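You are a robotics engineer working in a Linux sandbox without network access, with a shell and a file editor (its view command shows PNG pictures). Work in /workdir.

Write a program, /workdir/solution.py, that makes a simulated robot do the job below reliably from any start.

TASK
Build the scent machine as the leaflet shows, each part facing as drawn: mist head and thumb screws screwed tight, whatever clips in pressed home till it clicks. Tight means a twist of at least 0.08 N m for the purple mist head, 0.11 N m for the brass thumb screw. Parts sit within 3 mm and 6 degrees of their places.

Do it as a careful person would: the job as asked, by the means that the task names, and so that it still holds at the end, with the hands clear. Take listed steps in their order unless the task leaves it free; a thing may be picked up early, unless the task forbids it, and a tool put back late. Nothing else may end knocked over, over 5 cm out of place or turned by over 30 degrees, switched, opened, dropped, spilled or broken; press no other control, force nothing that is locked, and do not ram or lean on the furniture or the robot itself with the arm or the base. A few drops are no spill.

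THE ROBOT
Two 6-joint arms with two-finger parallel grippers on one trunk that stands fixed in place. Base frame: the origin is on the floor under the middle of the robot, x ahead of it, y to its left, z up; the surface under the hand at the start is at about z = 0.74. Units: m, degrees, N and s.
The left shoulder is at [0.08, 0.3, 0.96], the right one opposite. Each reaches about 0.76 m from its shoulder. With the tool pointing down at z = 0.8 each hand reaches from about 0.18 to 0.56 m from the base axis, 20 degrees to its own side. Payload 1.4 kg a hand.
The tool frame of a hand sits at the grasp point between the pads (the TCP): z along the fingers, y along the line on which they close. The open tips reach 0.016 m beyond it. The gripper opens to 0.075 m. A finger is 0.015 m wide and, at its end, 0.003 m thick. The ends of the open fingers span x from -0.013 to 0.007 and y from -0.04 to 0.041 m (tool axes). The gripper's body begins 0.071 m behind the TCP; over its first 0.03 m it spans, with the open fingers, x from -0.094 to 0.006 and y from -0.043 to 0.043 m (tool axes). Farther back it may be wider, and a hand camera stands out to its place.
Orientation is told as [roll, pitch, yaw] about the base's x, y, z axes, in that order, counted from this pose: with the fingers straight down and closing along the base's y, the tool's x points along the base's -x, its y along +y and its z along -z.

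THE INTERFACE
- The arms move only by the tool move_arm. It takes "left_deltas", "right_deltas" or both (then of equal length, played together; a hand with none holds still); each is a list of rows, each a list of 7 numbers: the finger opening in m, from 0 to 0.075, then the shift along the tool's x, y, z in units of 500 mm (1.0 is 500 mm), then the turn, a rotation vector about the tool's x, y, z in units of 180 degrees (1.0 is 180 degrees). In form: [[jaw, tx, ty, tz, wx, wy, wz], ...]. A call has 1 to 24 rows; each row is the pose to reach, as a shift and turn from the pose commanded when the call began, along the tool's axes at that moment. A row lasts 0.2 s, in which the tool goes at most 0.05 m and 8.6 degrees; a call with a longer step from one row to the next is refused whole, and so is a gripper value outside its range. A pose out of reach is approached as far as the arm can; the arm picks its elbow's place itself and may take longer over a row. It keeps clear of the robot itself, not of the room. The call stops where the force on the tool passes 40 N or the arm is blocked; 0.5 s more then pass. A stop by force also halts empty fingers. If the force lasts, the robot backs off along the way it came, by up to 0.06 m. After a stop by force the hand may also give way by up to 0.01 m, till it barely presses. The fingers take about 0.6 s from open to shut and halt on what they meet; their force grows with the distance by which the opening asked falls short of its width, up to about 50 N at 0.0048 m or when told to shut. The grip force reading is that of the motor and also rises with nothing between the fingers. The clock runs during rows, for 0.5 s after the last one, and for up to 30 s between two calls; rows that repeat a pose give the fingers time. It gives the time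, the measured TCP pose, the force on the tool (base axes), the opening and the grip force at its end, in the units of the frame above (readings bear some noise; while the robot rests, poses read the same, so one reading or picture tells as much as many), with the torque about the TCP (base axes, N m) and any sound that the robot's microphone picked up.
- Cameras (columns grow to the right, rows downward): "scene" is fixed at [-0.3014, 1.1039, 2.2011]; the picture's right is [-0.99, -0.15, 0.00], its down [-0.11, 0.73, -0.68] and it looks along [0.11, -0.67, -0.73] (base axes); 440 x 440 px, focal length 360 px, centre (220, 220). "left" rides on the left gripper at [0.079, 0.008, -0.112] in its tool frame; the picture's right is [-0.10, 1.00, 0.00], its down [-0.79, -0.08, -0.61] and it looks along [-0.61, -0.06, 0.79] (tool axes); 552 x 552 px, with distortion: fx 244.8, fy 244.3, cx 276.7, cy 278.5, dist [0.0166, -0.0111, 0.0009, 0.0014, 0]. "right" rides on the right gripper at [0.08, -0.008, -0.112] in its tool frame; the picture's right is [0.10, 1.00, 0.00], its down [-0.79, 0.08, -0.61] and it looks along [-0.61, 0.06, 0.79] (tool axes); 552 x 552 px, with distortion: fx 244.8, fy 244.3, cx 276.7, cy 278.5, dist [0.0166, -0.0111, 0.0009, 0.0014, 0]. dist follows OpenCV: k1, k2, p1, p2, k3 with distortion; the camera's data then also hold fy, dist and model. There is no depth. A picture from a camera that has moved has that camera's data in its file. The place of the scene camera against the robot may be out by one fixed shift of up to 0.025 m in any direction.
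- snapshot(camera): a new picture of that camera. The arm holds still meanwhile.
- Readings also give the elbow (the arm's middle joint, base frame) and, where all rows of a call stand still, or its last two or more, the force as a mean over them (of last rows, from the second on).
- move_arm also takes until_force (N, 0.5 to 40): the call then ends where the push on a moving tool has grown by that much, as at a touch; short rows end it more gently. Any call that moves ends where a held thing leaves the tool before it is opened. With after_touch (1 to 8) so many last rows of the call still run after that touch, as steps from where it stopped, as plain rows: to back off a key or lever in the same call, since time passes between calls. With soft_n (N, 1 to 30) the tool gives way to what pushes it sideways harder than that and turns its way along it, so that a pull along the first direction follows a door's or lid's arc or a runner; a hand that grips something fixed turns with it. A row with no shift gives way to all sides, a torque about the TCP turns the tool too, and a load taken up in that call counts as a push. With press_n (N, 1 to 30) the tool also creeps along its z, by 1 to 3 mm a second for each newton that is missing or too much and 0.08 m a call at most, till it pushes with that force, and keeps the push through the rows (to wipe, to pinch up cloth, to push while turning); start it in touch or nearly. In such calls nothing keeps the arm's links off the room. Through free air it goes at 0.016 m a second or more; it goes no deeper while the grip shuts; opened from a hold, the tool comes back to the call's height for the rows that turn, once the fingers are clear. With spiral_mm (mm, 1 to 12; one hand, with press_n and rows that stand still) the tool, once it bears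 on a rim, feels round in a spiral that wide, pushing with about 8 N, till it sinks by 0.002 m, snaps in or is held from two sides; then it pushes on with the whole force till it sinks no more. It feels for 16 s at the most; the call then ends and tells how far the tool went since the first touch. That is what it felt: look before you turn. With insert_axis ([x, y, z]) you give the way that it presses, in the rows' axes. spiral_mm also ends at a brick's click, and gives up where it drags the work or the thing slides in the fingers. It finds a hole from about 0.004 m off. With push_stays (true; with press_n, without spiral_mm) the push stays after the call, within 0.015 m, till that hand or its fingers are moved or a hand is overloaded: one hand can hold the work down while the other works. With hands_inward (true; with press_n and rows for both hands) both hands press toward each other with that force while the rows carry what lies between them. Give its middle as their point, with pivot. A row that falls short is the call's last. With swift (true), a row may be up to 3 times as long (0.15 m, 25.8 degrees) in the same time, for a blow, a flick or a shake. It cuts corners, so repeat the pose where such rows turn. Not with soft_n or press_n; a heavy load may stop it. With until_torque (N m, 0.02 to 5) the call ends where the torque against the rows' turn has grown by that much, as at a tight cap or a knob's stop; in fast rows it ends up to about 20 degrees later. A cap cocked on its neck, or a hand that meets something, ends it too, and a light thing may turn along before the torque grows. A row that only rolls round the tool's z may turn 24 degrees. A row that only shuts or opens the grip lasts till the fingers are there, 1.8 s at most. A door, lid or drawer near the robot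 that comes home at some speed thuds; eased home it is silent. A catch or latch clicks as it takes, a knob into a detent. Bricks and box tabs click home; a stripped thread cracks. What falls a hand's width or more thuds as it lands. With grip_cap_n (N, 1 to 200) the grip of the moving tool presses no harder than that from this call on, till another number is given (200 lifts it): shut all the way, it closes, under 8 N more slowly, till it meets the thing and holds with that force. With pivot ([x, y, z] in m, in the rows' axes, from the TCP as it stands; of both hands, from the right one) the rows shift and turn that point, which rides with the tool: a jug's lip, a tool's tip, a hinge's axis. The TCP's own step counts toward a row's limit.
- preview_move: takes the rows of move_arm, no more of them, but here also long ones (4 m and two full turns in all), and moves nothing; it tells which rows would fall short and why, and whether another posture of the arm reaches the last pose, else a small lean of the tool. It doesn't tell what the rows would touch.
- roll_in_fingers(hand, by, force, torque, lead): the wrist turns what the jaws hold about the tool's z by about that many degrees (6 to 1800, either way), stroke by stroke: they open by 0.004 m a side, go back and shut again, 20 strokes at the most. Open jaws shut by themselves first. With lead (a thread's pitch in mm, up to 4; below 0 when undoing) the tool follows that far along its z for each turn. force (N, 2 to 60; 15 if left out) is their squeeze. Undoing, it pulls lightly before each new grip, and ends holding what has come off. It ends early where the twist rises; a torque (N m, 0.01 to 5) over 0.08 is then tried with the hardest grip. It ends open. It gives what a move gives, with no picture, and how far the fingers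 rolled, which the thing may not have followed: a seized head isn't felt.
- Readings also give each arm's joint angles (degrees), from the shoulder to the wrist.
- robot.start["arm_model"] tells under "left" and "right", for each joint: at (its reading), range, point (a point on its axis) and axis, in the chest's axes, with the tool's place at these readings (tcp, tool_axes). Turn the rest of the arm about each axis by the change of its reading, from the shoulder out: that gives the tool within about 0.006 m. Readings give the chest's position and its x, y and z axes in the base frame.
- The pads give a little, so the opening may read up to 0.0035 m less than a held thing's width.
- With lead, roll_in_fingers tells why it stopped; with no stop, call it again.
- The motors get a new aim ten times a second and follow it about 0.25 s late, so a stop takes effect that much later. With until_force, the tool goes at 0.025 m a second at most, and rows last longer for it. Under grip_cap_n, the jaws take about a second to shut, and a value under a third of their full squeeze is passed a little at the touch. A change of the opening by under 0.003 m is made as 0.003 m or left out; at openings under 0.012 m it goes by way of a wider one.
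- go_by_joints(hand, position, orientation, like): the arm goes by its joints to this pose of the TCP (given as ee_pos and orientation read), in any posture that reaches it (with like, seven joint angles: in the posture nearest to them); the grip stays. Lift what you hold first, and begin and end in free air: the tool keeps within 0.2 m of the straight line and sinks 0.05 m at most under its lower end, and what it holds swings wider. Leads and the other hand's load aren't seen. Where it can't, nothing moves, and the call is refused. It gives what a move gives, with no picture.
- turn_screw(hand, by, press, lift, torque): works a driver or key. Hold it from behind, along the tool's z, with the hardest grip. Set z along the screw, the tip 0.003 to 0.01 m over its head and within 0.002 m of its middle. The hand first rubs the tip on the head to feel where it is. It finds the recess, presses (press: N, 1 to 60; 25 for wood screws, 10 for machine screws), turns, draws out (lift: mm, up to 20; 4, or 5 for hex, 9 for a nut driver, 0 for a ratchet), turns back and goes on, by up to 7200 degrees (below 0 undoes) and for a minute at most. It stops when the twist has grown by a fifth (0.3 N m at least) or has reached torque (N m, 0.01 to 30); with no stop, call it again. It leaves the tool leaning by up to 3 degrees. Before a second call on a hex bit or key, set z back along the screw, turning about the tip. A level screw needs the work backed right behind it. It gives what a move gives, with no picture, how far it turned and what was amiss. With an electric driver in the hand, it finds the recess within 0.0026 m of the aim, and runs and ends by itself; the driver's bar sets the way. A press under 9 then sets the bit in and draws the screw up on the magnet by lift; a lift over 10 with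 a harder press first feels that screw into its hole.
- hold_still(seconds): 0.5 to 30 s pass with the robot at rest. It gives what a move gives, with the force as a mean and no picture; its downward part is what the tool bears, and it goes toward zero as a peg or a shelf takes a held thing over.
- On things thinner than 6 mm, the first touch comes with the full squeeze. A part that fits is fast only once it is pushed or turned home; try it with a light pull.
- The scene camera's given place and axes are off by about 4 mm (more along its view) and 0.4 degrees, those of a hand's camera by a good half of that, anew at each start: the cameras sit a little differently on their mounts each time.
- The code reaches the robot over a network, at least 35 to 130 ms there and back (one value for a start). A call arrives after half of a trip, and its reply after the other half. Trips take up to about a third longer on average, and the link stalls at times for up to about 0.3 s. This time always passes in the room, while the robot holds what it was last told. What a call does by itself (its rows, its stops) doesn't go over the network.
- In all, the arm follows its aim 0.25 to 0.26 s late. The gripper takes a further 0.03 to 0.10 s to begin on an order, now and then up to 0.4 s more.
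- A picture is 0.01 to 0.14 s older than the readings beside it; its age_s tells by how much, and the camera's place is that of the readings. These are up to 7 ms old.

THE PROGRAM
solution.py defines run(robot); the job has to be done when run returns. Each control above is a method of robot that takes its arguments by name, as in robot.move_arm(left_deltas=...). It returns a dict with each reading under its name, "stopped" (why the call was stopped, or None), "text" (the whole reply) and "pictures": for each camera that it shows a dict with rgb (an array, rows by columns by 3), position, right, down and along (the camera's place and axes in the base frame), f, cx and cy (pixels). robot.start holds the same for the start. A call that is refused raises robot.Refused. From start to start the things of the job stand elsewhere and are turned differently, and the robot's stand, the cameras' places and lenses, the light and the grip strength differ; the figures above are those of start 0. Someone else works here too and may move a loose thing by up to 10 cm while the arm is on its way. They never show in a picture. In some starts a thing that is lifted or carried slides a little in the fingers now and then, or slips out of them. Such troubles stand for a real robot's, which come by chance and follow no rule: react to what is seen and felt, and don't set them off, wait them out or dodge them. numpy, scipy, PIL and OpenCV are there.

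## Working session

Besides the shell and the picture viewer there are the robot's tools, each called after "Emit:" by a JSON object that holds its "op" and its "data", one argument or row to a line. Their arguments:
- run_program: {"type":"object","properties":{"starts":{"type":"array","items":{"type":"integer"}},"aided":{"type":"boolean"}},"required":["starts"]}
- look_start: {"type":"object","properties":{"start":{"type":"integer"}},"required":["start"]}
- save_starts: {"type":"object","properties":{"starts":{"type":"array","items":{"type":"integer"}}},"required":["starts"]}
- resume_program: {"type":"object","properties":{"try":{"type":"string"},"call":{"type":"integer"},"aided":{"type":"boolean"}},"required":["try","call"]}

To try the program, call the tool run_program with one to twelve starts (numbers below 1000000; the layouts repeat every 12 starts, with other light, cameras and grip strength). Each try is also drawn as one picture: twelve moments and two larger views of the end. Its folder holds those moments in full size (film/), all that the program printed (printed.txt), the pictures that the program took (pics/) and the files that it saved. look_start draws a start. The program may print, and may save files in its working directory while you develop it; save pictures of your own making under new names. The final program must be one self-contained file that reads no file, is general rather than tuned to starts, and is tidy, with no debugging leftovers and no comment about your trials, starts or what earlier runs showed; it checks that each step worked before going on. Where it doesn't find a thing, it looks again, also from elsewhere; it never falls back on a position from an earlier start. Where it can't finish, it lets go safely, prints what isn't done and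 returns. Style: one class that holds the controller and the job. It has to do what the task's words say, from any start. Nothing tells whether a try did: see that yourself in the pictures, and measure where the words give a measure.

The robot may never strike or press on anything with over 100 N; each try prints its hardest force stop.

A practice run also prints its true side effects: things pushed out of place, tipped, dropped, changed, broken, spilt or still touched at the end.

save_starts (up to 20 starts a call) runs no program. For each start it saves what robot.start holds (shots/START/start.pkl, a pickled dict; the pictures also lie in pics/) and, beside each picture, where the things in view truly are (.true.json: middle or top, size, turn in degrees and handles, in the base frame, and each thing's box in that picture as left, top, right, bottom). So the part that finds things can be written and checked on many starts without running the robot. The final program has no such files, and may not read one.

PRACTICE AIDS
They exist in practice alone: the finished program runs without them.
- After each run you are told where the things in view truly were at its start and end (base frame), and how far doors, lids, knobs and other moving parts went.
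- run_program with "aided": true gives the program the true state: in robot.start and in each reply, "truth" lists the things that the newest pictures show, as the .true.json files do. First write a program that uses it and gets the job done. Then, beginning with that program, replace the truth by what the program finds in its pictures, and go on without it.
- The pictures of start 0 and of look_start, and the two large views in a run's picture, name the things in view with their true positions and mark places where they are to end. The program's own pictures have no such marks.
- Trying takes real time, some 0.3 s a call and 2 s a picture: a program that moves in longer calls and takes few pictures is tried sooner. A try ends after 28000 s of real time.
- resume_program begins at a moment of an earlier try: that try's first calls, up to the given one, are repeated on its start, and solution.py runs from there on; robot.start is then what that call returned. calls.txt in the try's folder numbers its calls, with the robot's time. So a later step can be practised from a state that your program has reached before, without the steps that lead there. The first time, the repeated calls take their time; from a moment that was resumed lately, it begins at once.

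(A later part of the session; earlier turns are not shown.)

```bash
cd /workdir; ls; wc -l src/*.py; cat src/q_handle.py
```

```text
dev
pics
runs
shots
solution.py
src
src_047
src_048
start0
   292 src/a_geom.py
    97 src/b_shapes.py
   118 src/c_vision.py
   300 src/d_search.py
   119 src/e_plan.py
   111 src/f_grasp.py
    74 src/m_class.py
   280 src/n_see.py
   166 src/o_move.py
   154 src/p_survey.py
   400 src/q_handle.py
   451 src/r_job.py
  2562 total

    # ------------------------------------------------------------ planning a grasp

    def strain(self, hand, T, rise=45, least=3.0):
        """A price for how awkward each tool pose is for the arm; infinite with less room than that to its limits."""
        (q, spare), (_, above) = (joints_for(hand, self.errors[hand], at(z=lift) @ T) for lift in (0, rise))
        spare, tilt = np.minimum(spare, above), slope(-T[..., :3, 2])
        price = (tilt / 45) ** 2 + 0.12 * np.maximum(12 - spare, 0) + (np.maximum(48 - q[..., 2], 0) / 12) ** 2
        return np.where((spare > least) & (tilt < 72 - 2 * least), price, np.inf)

    def offers(self, hand, part, poses, margins, prices=0.0, upright=0.0, askew=((0, 0),), rise=45, give=0.0, blind=0.0):
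        """For each grasp on a part at one of these poses: the lowest price, with its pose, tool pose and opening.

        margins: the room beside each pad and its price. askew: by how much the fingers may lean
        and swivel against the part, which turns into line as they shut. blind: the price for
        not having the part in sight on the way.
        """
        grasps, room, (lean, swivel) = grasps_of(part.kind), self.room(part), np.transpose(askew)
        T = poses[:, None, None] @ grasps.poses @ (at(z=8 - np.abs(lean) / 6) @ about("x", lean))[:, None]
        T[..., :3, :3] = about("z", swivel)[:, None, :3, :3] @ T[..., :3, :3]
        T = (T @ at(z=-8)).reshape(-1, len(grasps.poses), 4, 4)
        prices = (np.ones(len(poses)) * prices)[:, None] + np.abs(lean) / 6 + np.abs(swivel) / 8
        cost = self.strain(hand, T, rise) + prices.reshape(-1, 1) + upright * slope(-T[..., :3, 2]) / 45
        angle = np.radians(np.tile(np.abs(swivel), len(poses)))[:, None]
        widths, every = (grasps.widths + 14 * np.sin(angle)) / np.cos(angle), np.arange(len(grasps.poses))
        best = SimpleNamespace(cost=every + np.inf, row=every * 0, jaw=every * 0.0)
        for row in np.argsort(cost, 0)[:np.isfinite(cost).sum(0).max()]:
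            for margin, extra in margins:
                g = np.flatnonzero(cost[row, every] + extra < best.cost - 0.1)
                jaw = np.minimum(widths[row[g], g] + 2 * margin, JAW_OPEN)
                total = cost[row[g], g] + extra + crowding(room, T[row[g], g], jaw, give)
                free = np.isfinite(total)
                total[free] += crowding(room, T[row[g], g][free] @ at(z=-APPROACH), jaw[free])
                total += blind * (gap_over(room[1], apply(T[row[g], g], SIGHT_LINE)) < 0)
                better = total < best.cost[g]
                g = g[better]
                best.cost[g], best.row[g], best.jaw[g] = total[better], row[g], jaw[better]
        best.pose, best.tool = poses[best.row // len(askew)], T[best.row, every]
        return best

    def ways_to_take(self, part, bold):
        """Each hand's offers for a part where it lies; bold ones come closer to other things, and askew."""
        turns, light = part.turns, part.kind not in HEAVY
        leans = (0, -12, 12) if light and len(turns) <= 8 else (0,)
        swivels = (0, -15, 15, -30, 30) if light and bold else (0,)
        margins = [(8, 0), (4, 0.8)] + [(2.5, 2.5)] * bold
        askew, upright = list(product(leans, swivels)), 3 * (part.kind in STUBBY)
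        return {hand: self.offers(hand, part, part.T @ turns, margins, 0.0, upright, askew, give=3 * bold, blind=2.5 * light)
                for hand in SIDE}

    def reach_to_meet(self, hand, T):
        """The least room to the joint limits on a hand's way to each of these meeting poses."""
        return np.min([joints_for(hand, self.errors[hand], pose)[1] for pose in (T, *way_to_meet(hand, T, 2))], 0)

    def meeting(self, giver, poses, part, grasps, widths):
        """The giver's best pose, of these, for both hands to have their grasps on a part; None if there is none."""
        taker, relief = OTHER[giver], np.maximum(self.room(part)[12], HEADROOM)
        pairs = np.stack([poses, poses @ inv(grasps[0]) @ grasps[1]], 1)
        wrists = apply(pairs, -WRIST_TO_TCP[None])[..., 0, 1]
        pairs = pairs[SIDE[giver] * (wrists[:, 0] - wrists[:, 1]) > 150]
        spare = np.minimum(self.reach_to_meet(giver, pairs[:, 0]), self.reach_to_meet(taker, pairs[:, 1]))
        price = pairs[:, 0, 2, 3] / 150 - np.minimum(spare, 22) / 10
        for k in np.flatnonzero(spare > 7)[np.argsort(price[spare > 7])[:30]]:
            gaps = []
            for n, hand in enumerate((giver, taker)):
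                way, jaw = way_to_meet(hand, pairs[k, n], 6), min(widths[n] + 14, JAW_OPEN)
                points = apply(way, np.concatenate(hand_points(jaw, 3)))
                gaps += [gap_over(relief, points).min() - 20,
                         hands_apart(inv(pairs[k, 1 - n]) @ way, widths[1 - n], jaw).min() - 6,
                         -depth_in(part.shape, apply(grasps[n] @ inv(pairs[k, n]), points)).max() - 4]
            if min(gaps) > 0:
                return pairs[k, 0]
        return None

    def plan_handover(self, giver, part, held, first, second):
        """The cheapest way to pass a part on, from one of the grasps held (prices: first) to any (prices: second)."""
        grasps, turns = grasps_of(part.kind), part.turns[::1 + len(part.turns) // 12]
        a, b, s = (k.ravel() for k in np.meshgrid(np.argsort(first)[:70], np.argsort(second)[:120], range(len(turns))))
        relative = inv(held.poses)[a] @ turns[s] @ grasps.poses[b]
        cost = first[a] + second[b] + np.where(relative[:, 2, 2] < 0.3, 0, np.inf)
        poses = meeting_poses(giver)
        poses = poses[self.reach_to_meet(giver, poses) > 7]
        order = np.argsort(cost)[:min(np.isfinite(cost).sum(), 6000)]
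        for k in (order[start:start + 300] for start in range(0, len(order), 300)):
            gap = np.min([hands_apart(relative[k], held.widths[a[k]] + u, grasps.widths[b[k]] + v)
                          for u, v in ((0, 14), (10, 0))], 0)
            cost[k] += np.where(gap > 2.5, 0.3 * np.maximum(6 - gap, 0), np.inf)
            for j in k[np.argsort(cost[k])[:min((gap > 2.5).sum(), 12)]]:
                pair = held.poses[a[j]], turns[s[j]] @ grasps.poses[b[j]]
                T = self.meeting(giver, poses, part, pair, (held.widths[a[j]], grasps.widths[b[j]]))
                if T is not None:
                    return SimpleNamespace(cost=cost[j], first=a[j], second=b[j], turn=turns[s[j]], T=T)
        return None

    # ------------------------------------------------------------ picking up and letting go

    def steer(self, hand, T, step=6.0):
        """Moves the tool straight to T, allowing for how far it trails its command just now."""
        goal = self.command(hand, T, np.clip(self.trail(hand) - self.sag[hand], -2, 2))
        self.play(hand, stepped(self.aim[hand], goal, step, min(step / 2, 7)))

    def settle(self, hand, T, tolerance, tries=3):
        """Nudges the tool till it is at T."""
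        for _ in range(tries):
            off = step_between(self.tool(hand), T)
            if norm(off * [1, 1, 0.3, 0.3, 0.3, 0.5]) < tolerance:
                break
            self.steer(hand, T, 3.0)
        self.note("settled", step_between(T, self.tool(hand)))  #DBG

    def shut(self, hand, part, width, force):
        """Shuts the fingers on a part, and checks that they stop at its width."""
        self.set_jaw(hand, 0, grip_cap_n=force)
        if not max(width - 4.5, EMPTY) < self.opening(hand) < width + 2.5:
            raise Trouble("the fingers shut to %.0f mm on the %s" % (self.opening(hand), part.kind))

    def see_held(self, hand, view):
        """Refines how the part lies in the fingers, where it may also have slid; tells whether it is there."""
        def fit_with(earlier, slid):
            views = [SimpleNamespace(**dict(vars(v), T=view.T)) for v in earlier] + [view]
            if slid:
                cov = carried(spread([4, 0.6, 4], [1.5, 12, 1.5]), tool, T[:3, 3])
                depth = np.r_[unit(T[:3, 3] - view.T[:3, 3]), 0, 0, 0] / (part.shape.radius / 14)
                return self.refit(part, views, T, inv(inv(cov) + np.outer(depth, depth)))
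            cov = carried(spread([1.3, 0.4, 1.3], [0.8, 2.5, 0.8]), tool, T[:3, 3])
            return self.judge(part, views, tool @ part.grip, cov, T)

        part, tool = self.held[hand], view.T @ inv(self.mount[hand])
        T = tool @ part.gripped
        doubt = fit_with([], True).merit > fit_with([], False).merit + 0.12
        if doubt:  # a second picture, against another background
            self.play(hand, at(z=[12, 24]) @ self.aim[hand])
            part.views = [self.view_from(hand)]
            self.play(hand, at(z=[-12, -24]) @ self.aim[hand])
        fit = fit_with(part.views[-2:], False)
        slid = fit_with(part.views, True) if doubt else fit
        self.note("held", part.kind, fit.merit, fit.support, step_between(inv(tool) @ T, inv(tool) @ fit.T), *(("slid", slid.merit, slid.support, step_between(inv(tool) @ T, inv(tool) @ slid.T)) if doubt else ()))  #DBG
        if slid.merit > max(fit.merit + 0.14, LIKELY) and slid.support > fit.support + 0.04:
            fit, part.gripped = slid, inv(tool) @ slid.T
        self.picture(view, part, fit.T, "held")  #DBG
        part.views.append(view)
        if fit.merit > 0.4:
            part.grip = inv(tool) @ fit.T
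        part.T = tool @ part.grip
        return fit.merit > 0.4

    def check_held(self, hand, view):
        part = self.held[hand]
        if self.opening(hand) < max(part.width - 4.5, EMPTY) or not self.see_held(hand, view):
            raise Trouble("the %s is not in the fingers as it should be" % part.kind)

    def close_in(self, hand, part, grasp, g, view, cov):
        """From just short of a part: fits it once more, moves in to the grasp number g and shuts the fingers."""
        grasps, fit = grasps_of(part.kind), self.refit(part, [view], part.T, cov)
        self.note("before", part.kind, fit.merit, fit.support, step_between(part.T, fit.T))  #DBG
        self.picture(view, part, fit.T, "before")  #DBG
        if fit.merit > POSSIBLE + 0.05:
            part.T = fit.T
        elif in_sight(view, apply(part.T, hull_points(part.kind)), self.others(part)).mean() > 0.4 or self.together:
            raise Trouble("the %s is not where it was" % part.kind)
        target = part.T @ grasp
        for short in (22, 4):
            self.steer(hand, target @ at(z=-short))
        self.steer(hand, target, 3.0)
        self.settle(hand, target, 1.0)
        off = step_between(np.eye(4), inv(target) @ self.tool(hand))
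        self.shut(hand, part, grasps.widths[g], 200 if part.kind in HEAVY else 45)
        self.held = dict.fromkeys(SIDE) | {hand: part}
        part.grip = part.gripped = inv(grasps.poses[g] @ nudged(np.eye(4), off * [1, 0, 1, 0, 1, 0]))
        part.width, part.views = grasps.widths[g], []

    def lift_out(self, hand, rise):
        """Lifts the held part straight up, but leaves it in the machine if it is stuck there."""
        start, part = self.tool(hand), self.held[hand]
        inside = part.kind not in HEAVY and beside_chassis(self.chassis.T, part) < 0
        self.slide(hand, at(z=rise) @ start, 5.0)
        self.note("rose", rise, (self.tool(hand) - start)[2, 3])  #DBG
        if inside and (self.tool(hand) - start)[2, 3] < rise - 14:
            self.slide(hand, start, 5.0)
            self.let_go(hand, part.width + 10)
            raise Trouble("the %s is stuck" % part.kind)

    def pick(self, hand, part, offer, g):
        """Takes a part by the grasp number g of an offer."""
        part.T = part.home = offer.pose[g]
        self.travel(hand, offer.tool[g] @ at(z=-APPROACH), offer.jaw[g])
        self.close_in(hand, part, inv(part.T) @ offer.tool[g], g, self.look(hand), spread([2.5, 2.5, 0.8], [1.5, 1.5, 3]))
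        self.clicks, raised = 0, at(z=25) @ self.tool(hand)
        self.lift_out(hand, 25)
        for _ in range(2 * (part.kind in HEAVY)):
            self.sag[hand] = self.trail(hand)
            self.slide(hand, raised, 5.0)
        self.check_held(hand, self.view_from(hand))

    def hand_over(self, giver, part, prices):
        """Passes a part to the other hand, whose grasps have these prices; gives the number of the new grasp."""
        taker, grasps, width = OTHER[giver], grasps_of(part.kind), part.width
        held = SimpleNamespace(poses=inv(part.grip)[None], widths=np.array([width]))
        plan = self.plan_handover(giver, part, held, np.zeros(1), prices)
        if plan is None:
            raise Trouble("the %s cannot be handed over as it is held" % part.kind)
        grasp = plan.turn @ grasps.poses[plan.second]
        self.note("handover", plan.cost, plan.T[:3, 3], plan.T[:3, 2], (plan.T @ part.grip @ grasp)[:3, 2], grasps.widths[plan.second])  #DBG
        self.travel(giver, way_to_meet(giver, plan.T, 2)[1])
        self.together = True
        self.travel(taker, way_to_meet(taker, plan.T @ part.grip @ grasp, 2)[1], grasps.widths[plan.second] + 14)
        self.slide(giver, plan.T, 12.0)
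        self.check_held(giver, self.view_from(giver))
        self.slide(taker, way_to_meet(taker, part.T @ grasp, 2)[0], 12.0)
        view = self.view_from(taker)
        part.T = part.T @ plan.turn
        self.close_in(taker, part, grasps.poses[plan.second], plan.second, view, spread(3, 2))
        self.withdraw(giver, width + 10)
        self.check_held(taker, self.view_from(taker))
        return plan.second

    def withdraw(self, hand, jaw):
        """Opens the fingers that far and draws them back, away from the other hand if that is near."""
        self.set_jaw(hand, jaw)
        if self.together:
            for T in way_to_meet(hand, self.tool(hand), 2):
                self.slide(hand, T, 10.0)
            self.together = False
            self.park(hand)
        else:
            self.slide(hand, self.tool(hand) @ at(z=-APPROACH), 6.0)

    def let_go(self, hand, jaw):
        part, self.held[hand], self.sag[hand] = self.held[hand], None, np.zeros(6)
        part.T = self.tool(hand) @ part.grip
        self.relax(hand, 1.5)
        self.withdraw(hand, jaw)

    def touch_down(self, hand):
        """Lowers the tool straight, till it or what it holds bears lightly on something."""
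        goal, heights = self.tool(hand), [np.inf, np.inf]
        if self.held[hand]:
            self.held[hand].views = []
        while len(heights) < 40:
            heights.append(self.tool(hand)[2, 3])
            if heights[-3] - heights[-1] < 4.5:
                return
            goal[2, 3] = heights[-1] - 6
            self.steer(hand, goal, 3.5)

    def bear_down(self, hand, start, force, point):
        """Presses straight down with a point of the tool, which is kept over its pose at the start."""
        T = at(z=(self.tool(hand) - start)[2, 3]) @ start
        self.lean(hand, np.array([T] * 6), force - np.array([6, 4, 2, 0, 0, 0]), point)
        self.note("bear", force, step_between(start, self.tool(hand)))  #DBG

    def free_spots(self, part, near, within):
        """Flat spots with room for a part, about that near a point, priced; a tray is best, as nothing rolls off it."""
        relief, inland = self.room(part)[1][::4, ::4], 4 * distance_transform_edt(self.table[::4, ::4])
        room = 4 * np.maximum(*(distance_transform_edt(relief == level) for level in (0, TRAY_FLOOR))) - part.shape.radius
        free = (room > min(3, 30 - part.shape.radius)) & (inland > part.shape.radius + 30)
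        spots = np.c_[np.argwhere(free) * 4 + MAP_CORNER, relief[free]]
        prices = (norm(spots[:, :2] - near, axis=1) / within - spots[:, 2] / 8
                  + np.maximum(30 - room[free], 0) / 8 + 0.5 * self.rng.random(len(spots)))
        prices += np.interp((np.abs(apply(inv(self.stand), spots)[:, :2]) - [115, 67.5]).max(1) - part.shape.radius,
                            (ELBOW_ROOM, ELBOW_ROOM + 1, 70), (10, 1.5, 0))
        chosen = []
        while len(chosen) < 20 and np.isfinite(prices).any():
            chosen.append(np.r_[spots[prices.argmin()], prices.min()])
            prices[norm(spots - chosen[-1][:3], axis=1) < 35] = np.inf
        return np.reshape(chosen, (-1, 4))

    def resting_places(self, hand, part):
        """Tool poses in which the held part lies on a free spot or, failing that, where it came from, priced."""
        home = (part.home @ inv(part.grip))[None]
        if part.kind in HEAVY:
            return home, np.zeros(1)
        spots, alike = self.free_spots(part, [440, SIDE[hand] * 230], 120), part.turns[::1 + len(part.turns) // 20]
        turns = np.r_[(RESTING[part.kind][:, None] @ alike).reshape(-1, 4, 4), (DOWN @ part.grip)[None]]
        lift = -apply(turns, part.shape.corners)[..., 2].min(1)
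        T = at(z=lift) @ turns @ inv(part.grip)
        prices = np.r_[np.arange(len(turns) - 1) // len(alike), 6] + np.ptp(apply(turns, part.shape.corners)[..., 2], 1) / 24
        dip = np.maximum(-apply(T, np.concatenate(hand_points(part.width + 10)))[..., 2].min(1), 0)
        T = at(*spots[:, :3].T)[:, None, None] @ ROUND[::2, None] @ at(z=dip) @ T
        prices = np.broadcast_to(spots[:, 3, None, None] + prices + dip, T.shape[:3]).ravel()
        T = T.reshape(-1, 4, 4)
        clear = gap_over(self.room()[5], apply(T @ part.grip, hull_points(part.kind))) > -1
        return np.r_[T[clear], home], np.r_[prices[clear], 15]

    def put_down(self, hand, poses=None):
        """Lays what a hand holds on a free spot, or down at one of these poses."""
        part = self.held[hand]
        T, prices = self.resting_places(hand, part) if poses is None else (poses @ inv(part.grip), 0.0)
        cost, jaw = prices + self.strain(hand, T), min(part.width + 10, JAW_OPEN)
        order = np.argsort(cost)[:np.isfinite(cost).sum()]
        for k in (order[start:start + 500] for start in range(0, len(order), 500)):
            total = cost[k] + crowding(self.room(), at(z=2) @ T[k], jaw)
            if np.isfinite(total).any():
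                self.note("put down", total.min(), (T[k[total.argmin()]] @ part.grip)[:3, 3])  #DBG
                self.travel(hand, at(z=16) @ T[k[total.argmin()]])
                break
        self.touch_down(hand)
        self.let_go(hand, jaw)

    def recover(self):
        """After a mishap: brings the hands into free air, lays down what they hold and finds the machine again."""
        for hand in sorted(SIDE, key=lambda hand: self.held[hand] is not None):
            part = self.held[hand]
            self.relax(hand)
            if part:
                self.set_jaw(hand, 0)
                part.width = self.opening(hand) + 1
            if part and self.opening(hand) < EMPTY:
                part.T = self.tool(hand) @ part.grip
                part.T[2, 3] = height(self.room()[1], part.T[:3, 3]) + 10 * (part.kind not in HEAVY)
                part, self.held[hand], self.sag[hand] = None, None, np.zeros(6)
            if part and self.clicks:
                self.let_go(hand, part.width + 10)
            elif part:
                self.lift_out(hand, 30)
                self.put_down(hand)
            elif not self.parked[hand]:
                self.withdraw(hand, self.opening(hand) + 10)
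        if not self.machine_known:
            self.locate_large(self.base())

    # ------------------------------------------------------------ the chassis

    def stand_price(self, T):
        """A price for how far the arms must reach with the chassis at each pose, and how the cover gets onto it."""
        price, covering = 0.0, np.full(len(T), 40.0)
        for step, part in zip((step for step in STEPS if step.kind != "cover"), self.parts):
            far = {hand: norm((T @ step.place)[:, :2, 3] - [SHOULDER_X, s * SHOULDER_Y], axis=1) for hand, s in SIDE.items()}
            side, nearer = "left" if part.T is None or part.T[1, 3] > self.chassis.T[1, 3] else "right", np.minimum(*far.values())
            direct, passed = ((np.maximum(way - 440, 0) / 90) ** 2 for way in (far[side], nearer))
            price += np.minimum(direct, passed + 1.5) + 40 * step.twist * (np.maximum(nearer - 450, 0) / 30) ** 2
        grasps, step = grasps_of("cover"), next(step for step in STEPS if step.kind == "cover")
        for hand in SIDE:
            first = grasps.prices + self.strain(hand, self.cover.T @ grasps.poses)
            for g in np.flatnonzero(first < 1.5):
                tool = T @ step.place @ grasps.poses[g]
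                covering = np.minimum(covering, first[g] + self.strain(hand, tool, step.rim + 45))
        return price + covering

    def stands(self):
        """Places for the chassis, one for each way that it may face, priced by reach and by the parts in the way."""
        x, y = np.mgrid[370:560:10, -200:201:10].reshape(2, -1)
        taken, inland = self.room(self.chassis, *self.parts)[12], distance_transform_edt(self.table)
        best = []
        for yaw in range(-180, 180, 15):
            T = at(x, y) @ about("z", yaw)
            edge = height(inland, apply(T, FOOT)).min(1)
            free = (height(taken, apply(T, FOOT)).max(1) == 0) & (edge > 8)
            if free.any():
                T, price = T[free], self.stand_price(T[free]) + np.maximum(2 - edge[free] / 25, 0)
                for part in self.others(*self.large.values()):
                    price += np.interp(beside_chassis(T, part), (ELBOW_ROOM, ELBOW_ROOM + 1, 70), (5, 1.5, 0))
                best.append((T[price.argmin()], price.min()))
        return map(np.array, zip(*best, (self.chassis.T, 1e3)))

    def set_aside(self, part):
        """Takes a loose part in any way and lays it on a free spot."""
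        self.locate(part)
        here, prices = self.ways_to_take(part, True), grasps_of(part.kind).prices
        hand = min(SIDE, key=lambda hand: (prices + here[hand].cost).min())
        if not np.isfinite(here[hand].cost.min()):
            raise Trouble("there is no way to take the " + part.kind)
        self.pick(hand, part, here[hand], (prices + here[hand].cost).argmin())
        self.put_down(hand)

    def plan_stand(self):
        """The cheapest way to bring the chassis to where both arms reach it well; None if it may stay."""
        chassis, plans = self.chassis, []
        stands, prices = self.stands()
        self.note("stand", self.stand_price(chassis.T[None]), prices.min())  #DBG
        propped = gap_over(widened(self.room(chassis)[1], -4), apply(chassis.T, FOOT)) < -3
        for hand in SIDE if propped or self.stand_price(chassis.T[None])[0] > prices.min() + 2 else ():
            here = self.offers(hand, chassis, chassis.T[None], [(9, 0)])
            there = self.offers(hand, chassis, stands, [(6, 0)], 2 * prices)
            total = grasps_of("chassis").prices + here.cost + there.cost
            g = total.argmin()
            if np.isfinite(total[g]):
                plans.append(SimpleNamespace(cost=total[g], hand=hand, here=here, g=g, stand=there.pose[g]))
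        return min(plans, key=lambda plan: plan.cost, default=None)

    def bring_chassis(self):
        """Moves the chassis within easy reach, once the parts that lie in its way are set aside."""
        chassis = self.chassis
        for _ in range(3):
            plan = self.plan_stand()
            if plan is None:
                return
            hand, self.stand = plan.hand, plan.stand
            self.note("plan", plan.cost, hand, plan.g, step_between(np.eye(4), plan.stand))  #DBG
            for part in self.others(*self.large.values()):
                if beside_chassis(plan.stand, part) < ELBOW_ROOM:
                    self.set_aside(part)
            self.machine_known = False
            self.pick(hand, chassis, plan.here, plan.g)
            self.travel(hand, at(z=20) @ plan.stand @ inv(chassis.grip))
            self.touch_down(hand)
            self.let_go(hand, chassis.width + 14)
            self.move_machine(levelled(chassis.T, 0))
            self.register(hand, 6)
            self.machine_known = True
```

```bash
cd /workdir; cat src/r_job.py | head -330
```

```text
    # ------------------------------------------------------------ fitting a part

    def plan_return(self, hand, part, first, prices, last):
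        """The cheapest way to turn a part by passing it to the other hand and back: its cost, first grasp and passes."""
        grasps = grasps_of(part.kind)
        fingers = grasps.poses[:, :3, 2]
        untried = prices + 2 * (fingers @ fingers[[first.argmin(), last.argmin()]].T).max(1)
        for _ in range(16):
            away = np.add(*apart(grasps.poses, grasps.poses[untried.argmin()]))
            between = np.where(away < 12, prices, np.inf)
            back = self.plan_handover(OTHER[hand], part, grasps, between, last)
            between = np.where(np.arange(len(prices)) == (back and back.first), 0, np.inf)
            out = back and self.plan_handover(hand, part, grasps, first, between)
            if out:
                return out.cost + back.cost + 2 * HANDOVER_PRICE, hand, out.first, [prices + away / 3, last], None
            untried[away < 25] = np.inf
        return np.inf, hand, 0, None, None

    def plan_relay(self, hand, part, first, last):
        """Ways to stand a part where the other hand can take it: for each, its cost, first grasp and spot."""
        for *spot, _ in self.free_spots(part, [370, 0], 25)[:10]:
            T = at(*spot) @ at(z=-part.shape.corners[:, 2].min()) @ ROUND
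            down, up = (prices + self.offers(h, part, T, [(8, 0), (4, 0.8)], upright=3).cost
                        for h, prices in ((hand, first), (OTHER[hand], last)))
            yield down.min() + up.min() + RELAY_PRICE, hand, down.argmin(), None, T

    def plan_install(self, part, step, shake):
        """The cheapest way to get a part into its place: the hand that takes it, its grasp, and the passes.

        Each pass to the other hand is given by the prices of that hand's grasps. The passes are
        None where the part is only taken up, to be laid down, on that spot if one is given, and taken anew.
        """
        def cheapest():
            return min(plans, key=lambda plan: plan[0])

        grasps, turns, lifts = grasps_of(part.kind), part.turns, np.unique([0, step.drop])
        prices = grasps.prices + shake * self.rng.random(len(grasps.prices))
        goals = (at(z=lifts)[:, None] @ self.chassis.T @ step.place @ turns).reshape(-1, 4, 4)
        early = np.repeat(lifts > 0, len(turns)) * (1.8 if step.pushes else 0.3)
        there = {hand: self.offers(hand, part, goals, [(4, 0), (2, 0.5)], early, 1 + 10 * step.twist, rise=step.rim + 38)
                 for hand in SIDE}
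        last = {hand: prices + there[hand].cost for hand in SIDE}
        for bold in (False, True):
            here, plans = self.ways_to_take(part, bold), []
            first = {hand: prices + here[hand].cost for hand in SIDE}
            for hand in SIDE:
                direct = first[hand] + there[hand].cost
                plans.append((direct.min(), hand, direct.argmin(), [], None))
                plans.append((first[hand].min() + 20, hand, first[hand].argmin(), None, None))
            for hand in SIDE if part.kind in STUBBY and part.T[2, 2] > 0.9 else ():
                if first[hand].min() + last[OTHER[hand]].min() + RELAY_PRICE < cheapest()[0]:
                    plans += self.plan_relay(hand, part, first[hand], last[OTHER[hand]])
            for hand in SIDE if part.kind not in HEAVY else ():
                if first[hand].min() + last[OTHER[hand]].min() + HANDOVER_PRICE < cheapest()[0]:
                    passing = self.plan_handover(hand, part, grasps, first[hand], last[OTHER[hand]])
                    if passing:
                        plans.append((passing.cost + HANDOVER_PRICE, hand, passing.first, [last[OTHER[hand]]], None))
                if first[hand].min() + last[hand].min() + 3 * HANDOVER_PRICE < cheapest()[0]:
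                    plans.append(self.plan_return(hand, part, first[hand], prices, last[hand]))
            cost, hand, g, passes, spot = cheapest()
            if cost < 8:
                break
        self.note("plan", part.kind, cost, "bold" * bold, hand, passes and len(passes) if spot is None else spot[0, :2, 3], grasps.widths[g], grasps.poses[g][:3, 3], "tilts", slope(-here[hand].tool[g][:3, 2]), slope(-there[hand].tool[g][:3, 2]), "z", there[hand].pose[g][2, 3], [round(p[0], 1) for p in plans])  #DBG
        return SimpleNamespace(cost=cost, hand=hand, g=g, passes=passes, spot=spot, here=here[hand], there=there,
                               stand=self.chassis.T)

    def install(self, part, step, shake):
        """Picks a part up, passes it from hand to hand if need be, and lowers it into its place."""
        plan = self.plan_install(part, step, shake)
        hand, g, drift = plan.hand, plan.g, np.eye(4)
        if not np.isfinite(plan.cost):
            raise Trouble("there is no way to take the " + part.kind)
        if part is self.cover and plan.passes is not None:  # once it is held, the cover hides the chassis
            self.travel(hand, at(z=45) @ plan.there[hand].tool[g], JAW_OPEN)
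            self.register(hand, 5)
            self.register(hand)
            drift = self.drift[hand]
        self.pick(hand, part, plan.here, g)
        if plan.passes is None:
            self.put_down(hand, plan.spot)
            raise Trouble("the %s has to be taken in another way" % part.kind)
        for prices in plan.passes:
            g, hand = self.hand_over(hand, part, prices), OTHER[hand]
        place = inv(plan.stand) @ plan.there[hand].pose[g]
        place[2, 3], part.turned = step.place[2, 3], 0.0
        self.seat(hand, part, step, place, plan.there[hand].jaw[g], drift)

    def seat(self, hand, part, step, place, jaw, drift):
        """Brings the held part over its place on the chassis, feels it in, pushes it home if it clips and lets go."""
        def over(lift):
            return at(z=lift) @ self.chassis.T @ place @ inv(part.grip)

        def look(doubt):
            self.check_held(hand, self.view_from(hand) if part is self.cover else self.register(hand, doubt))

        def fits_at(lift):
            T = at(z=lift) @ self.chassis.T @ place @ part.turns @ inv(part.grip)
            return np.isfinite(self.strain(hand, T, step.rim, 0) + crowding(self.room(), T, part.width, 2))

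        def come_over():
            self.travel(hand, over(step.rim + 32))
            self.drift[hand] = drift
            look(5)

        come_over()
        aside, pushes = np.zeros(2), 0
        for attempt in range(5):
            fitting = fits_at(step.drop + 3)
            if not fitting.any():
                raise Trouble("the %s cannot be put in as it is held" % part.kind)
            if not fitting[0]:
                place = place @ min(part.turns[fitting], key=lambda turn: apart(turn, np.eye(4))[1])
                come_over()
            self.steer(hand, over(step.rim + 10))
            for _ in range(2):
                look(1)
                self.settle(hand, at(*aside) @ over(step.rim + 5), 0.6, 5)
            self.true(part.kind)  #DBG
            if step.kind == "screw":
                self.touch_beside(hand, part, step)
                self.settle(hand, at(*aside) @ over(step.rim + 4), 0.6, 5)
                self.true(part.kind)  #DBG
            grip = part.grip
            went_in = self.edge_in(hand, part, step, place) if step.tip else self.feel_in(hand, part, step)
            if went_in and pushes < step.pushes and fits_at(1)[0]:
                went_in, pushes = self.push_home(hand, part.grip[:3, 3]), pushes + 1
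            if went_in:
                self.let_go(hand, jaw)
                return
            self.relax(hand)
            self.lift_out(hand, step.rim + 20 - self.lift_of(hand, step))
            look(4)
            # Where the rim has tipped the part in the fingers, the next try goes toward its lower side.
            tipped = step_between(self.tool(hand) @ grip, part.T)[3:5]
            aside = tipped[::-1] * [1, -1] if norm(tipped) > 4 else self.rng.normal(size=2) * (attempt > 0)
            aside = 1.2 * unit(aside)
        part.misfits = part.kind == "wheel"
        raise Trouble("the %s does not go in" % part.kind)

    def lift_of(self, hand, step):
        """How far the held part is above its place."""
        self.note("lift", step_between(self.chassis.T @ step.place, self.tool(hand) @ self.held[hand].grip)[:3])  #DBG
        return (self.tool(hand) @ self.held[hand].grip)[2, 3] - step.place[2, 3]

    def gauge(self, hand, part, step):
        """Corrects the grip on a part that bears on its rim, along the line of sight: the camera judges distance worst."""
        sight = unit(self.mount[hand][:3, 3] - part.grip[:3, 3])
        error = np.clip(step.rim - self.lift_of(hand, step), -5, 5) * (self.tool(hand)[2, :3] @ sight)
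        part.grip, part.gripped = (at(*error * sight) @ grip for grip in (part.grip, part.gripped))

    def touch_beside(self, hand, part, step):
        """Touches the cover beside a hole with the held part, to learn at what height the hole begins."""
        start = at(*9 * unit((self.chassis.T - part.T)[:2, 3])) @ self.tool(hand)
        self.steer(hand, start)
        self.touch_down(hand)
        self.gauge(hand, part, step)
        self.drift[hand] = at(z=step.rim - self.lift_of(hand, step)) @ self.drift[hand]
        self.relax(hand)
        self.slide(hand, at(z=6) @ self.tool(hand), 3.0)

    def feel_in(self, hand, part, step):
        """Lowers the held part onto its peg or into its hole, feeling round if need be; tells whether it went in."""
        low = max(step.rest, step.drop)
        for _ in range(3):
            self.touch_down(hand)
            self.bear_down(hand, self.tool(hand), 7, part.grip[:3, 3])
            if self.clicks or self.lift_of(hand, step) < step.rest + 0.2 * min(step.rim - step.rest, 13):
                return True
            down = -self.tool(hand)[2, :3]
            self.send(hand, np.array([self.aim[hand]] * 6), press_n=7, spiral_mm=6, insert_axis=down.tolist())
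            sank, lift = self.reading["stopped"], self.lift_of(hand, step)
            self.relax(hand)
            if not sank or lift < low + 5:
                return lift < low + (5 if sank else 0.3 * min(step.rim - low, 13))
        return False

    def edge_in(self, hand, part, step, place):
        """Lowers the held part into its pocket, one end first where it meets the rim; tells whether it went in."""
        low = max(step.rest, step.drop) + 2 * (part is self.cover)
        self.touch_down(hand)
        lift = self.lift_of(hand, step)
        if self.clicks or lift < low + 0.25 * min(step.rim - low, 13):
            return True
        if part is not self.cover:
            self.gauge(hand, part, step)
        for _ in range(3):
            before = self.lift_of(hand, step)
            self.dip_and_slide(hand, part, place, step.tip)
            self.touch_down(hand)
            lift = self.lift_of(hand, step)
            if self.clicks or lift < low + 4.5 or lift > before - 5:
                break
        return self.clicks or lift < low + 4.5

    def dip_and_slide(self, hand, part, place, tip):
        """Tips the held part, sweeps its low end sideways till that dips in, slides it up to the end and levels it."""
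        def end_at(side):
            corners = apply(place, part.shape.corners)
            return at(side * (side * corners[:, 0]).max(), place[1, 3], corners[:, 2].min())

        def poses(side, along, across, swivel, tip, lift=0.0):
            end, middle = end_at(side), at(*place[:3, 3])
            lift += (self.tool(hand) @ part.grip @ inv(place) @ end - end)[2, 3]
            return (self.chassis.T @ at(inward * side * along, across, lift) @ end @ about("y", side * tip) @ inv(end)
                    @ middle @ about("z", swivel) @ inv(middle) @ place @ inv(part.grip))

        def price(side):
            T = poses(side, np.array([-short, 2]), 0, 0, tip)
            hemmed_in = np.minimum(crowding(self.room(), T, part.width), 4)
            return (self.strain(hand, T, 10, 0) + hemmed_in).max() + 1.5 * self.rng.random()

        def wave(count, rows):
            return np.sin(2 * np.pi * count * np.arange(1, rows + 1) / rows)

        inward, short = (-1, 6) if part is self.cover else (1, 4.5)
        side = min((-1, 1), key=price)
        point = (part.grip @ inv(place) @ end_at(side))[:3, 3]
        start = poses(side, -short, 0, 0, tip, 5)
        self.slide(hand, at(z=5) @ self.tool(hand), 4.0)
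        self.steer(hand, start, 3.0)
        self.settle(hand, start, 1.0, 2)
        self.touch_down(hand)
        self.note("dip", side, step_between(self.chassis.T @ place, self.tool(hand) @ part.grip))  #DBG
        for along, across, swivel, tips in (
                (-short, wave(1.5, 47) * np.linspace(short + 6, short, 47), 0, tip),
                (np.linspace(-short, 9, 23), 3 * wave(3, 23), 1.5 * wave(2, 23), tip),
                (np.linspace(9, 3, 16), 2 * wave(1, 16), wave(2, 16), np.linspace(tip, 0, 16))):
            self.lean(hand, poses(side, along, across, swivel, tips), 4, point)
            self.note("slid", step_between(self.chassis.T @ place, self.tool(hand) @ part.grip))  #DBG
        self.relax(hand)

    def push_home(self, hand, point):
        """Pushes down ever harder till there is a click, unless the tool slides off; tells whether it clicked."""
        start = self.tool(hand)
        for force in (13, 19, 25, 31):
            if self.clicks or apart(start, self.tool(hand))[0] > 14:
                break
            try:
                self.bear_down(hand, start, force, point)
            except Trouble:  # the robot ends a push that it takes for a collision
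                self.relax(hand)
                break
        return self.clicks > 0

    def is_in(self, part, step):
        """Looks from two sides whether a part sits in its place, and notes it if so."""
        part.place = None
        if part.T is None or norm((part.T - self.chassis.T @ step.place)[:2, 3]) > 15:
            return False
        places = step.place @ SYMMETRY[part.kind]
        place = places[apart(self.chassis.T @ places, part.T)[1].argmin()]
        hand, views = min(SIDE, key=self.parked.get), []
        for _ in range(2):
            T = self.viewpoint(hand, (self.chassis.T @ place)[:3, 3] + [0, 0, 6 + 45 * (part is self.cover)], views, 140, part)
            if T is not None:
                self.travel(hand, T, JAW_OPEN)
            before = self.chassis.T
            view = self.view_from(hand) if part is self.cover else self.register(hand, 3)
            for earlier in views:
                earlier.T = self.chassis.T @ inv(before) @ earlier.T
            views.append(view)
        goal = self.chassis.T @ place
        fits = [self.judge(part, views, at(z=lift) @ goal, spread([1.5, 1.5, 2.5], 3))
                for lift in np.arange(0, min(step.rim, 16) + 1, 3.5)]
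        if part is not self.cover:
            for tip in (12, 0), (-12, 0), (0, 12), (0, -12):
                fits.append(self.judge(part, views, nudged(goal, [0, 0, 5, *tip, 0]), spread(3, 5)))
                fits[-1].merit -= 0.04
            fits.append(self.refit(part, views, at(z=4) @ goal, spread(3, 8)))
            fits[-1].merit -= 0.04
        fit = max(fits, key=lambda fit: fit.merit)
        off, part.T = step_between(goal, fit.T), fit.T
        if len(part.turns) > 8:
            axis = goal[:3, 0 if part.kind == "cell" else 2]
            off[3:] -= axis * (axis @ off[3:])
        self.note("is_in", part.kind, fit.merit, fit.support, off)  #DBG
        self.true(part.kind)  #DBG
        for view in views: self.picture(view, part, fit.T, "in")  #DBG
        shift, turn, lift = (6, 2, 8) if part is self.cover else (3, 7, step.rest + 2.5)
        if fit.merit > LIKELY and norm(off[:2]) < shift and norm(off[3:]) < turn and off[2] < lift:
            part.T, part.place, part.lift = goal, place, off[2]
        return part.place is not None

    def press(self, part):
        """Presses a part home with the shut fingertips, till it clicks."""
        yaw, pitch = (a.ravel() for a in np.meshgrid(np.arange(0, 360, 15), (0, 15, 30, -15)))
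        top = apply(part.place, part.shape.corners)[:, 2].max() + max(part.lift, 0)
        poses = at(*part.place[:2, 3], top) @ about("z", yaw) @ about("y", -pitch) @ DOWN @ at(np.where(pitch > 0, 3, -1), 0, -16)
        T = self.chassis.T @ poses
        across = 2 * np.abs(poses[:, 0, 0]) * (part.kind in ("cell", "card"))
        price = crowding(self.room(part), at(z=1) @ T, 0) + across + np.abs(pitch) / 20 + 0.3 * self.rng.random(len(T))
        cost = {hand: price + self.strain(hand, T) + self.parked[hand]
                + np.abs(self.reach(hand, T)[0] - self.joints(hand)).max(1) / 200 for hand in SIDE}
        hand = min(SIDE, key=lambda hand: cost[hand].min())
        pose = poses[cost[hand].argmin()]
        self.set_jaw(hand, 0, grip_cap_n=15)
        self.travel(hand, at(z=25) @ self.chassis.T @ pose)
        self.register(hand, 4)
        self.steer(hand, at(z=9) @ self.chassis.T @ pose)
        self.register(hand)
        self.settle(hand, at(z=5) @ self.chassis.T @ pose, 0.8, 5)
        self.touch_down(hand)
        self.note("touched", step_between(self.chassis.T @ pose, self.tool(hand)))  #DBG
        if (self.tool(hand) - self.chassis.T @ pose)[2, 3] > -12:
            self.push_home(hand, np.array([0, 0, 16.0]))
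        self.relax(hand)
        self.slide(hand, at(z=25) @ self.tool(hand))
        if not self.clicks:
            raise Trouble("the %s did not click" % part.kind)

    def twist(self, hand, part, angles, torque):
        """Turns a gripped part clockwise through these angles; tells whether that much torque stopped it."""
        self.relax(hand)
        start = self.tool(hand)
        axis = at(*apply(start, np.array([[PAD, 0, 12]]))[0])
        poses = at(z=-np.minimum(angles / 7.5, 4)) @ axis @ about("z", -angles) @ inv(axis) @ start
        self.send(hand, self.command(hand, poses), until_torque=torque)
        stopped = "torque" in (self.reading["stopped"] or "")
        part.turned += apart(start, self.tool(hand))[1]
        self.note("turned", apart(start, self.tool(hand))[1], self.tool(hand)[2, 3] - part.T[2, 3], self.reading[hand + "_torque"])  #DBG
        self.relax(hand)
        return stopped

    def tighten(self, part, step):
        """Screws a part in, half a turn at a time, till it holds more than its twist in two grips running.

        Far from the shoulder, the hand leans. A part that is all the way down, and still lets the
        hand go round, slips in the fingers, which takes more than its twist too.
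        """
```

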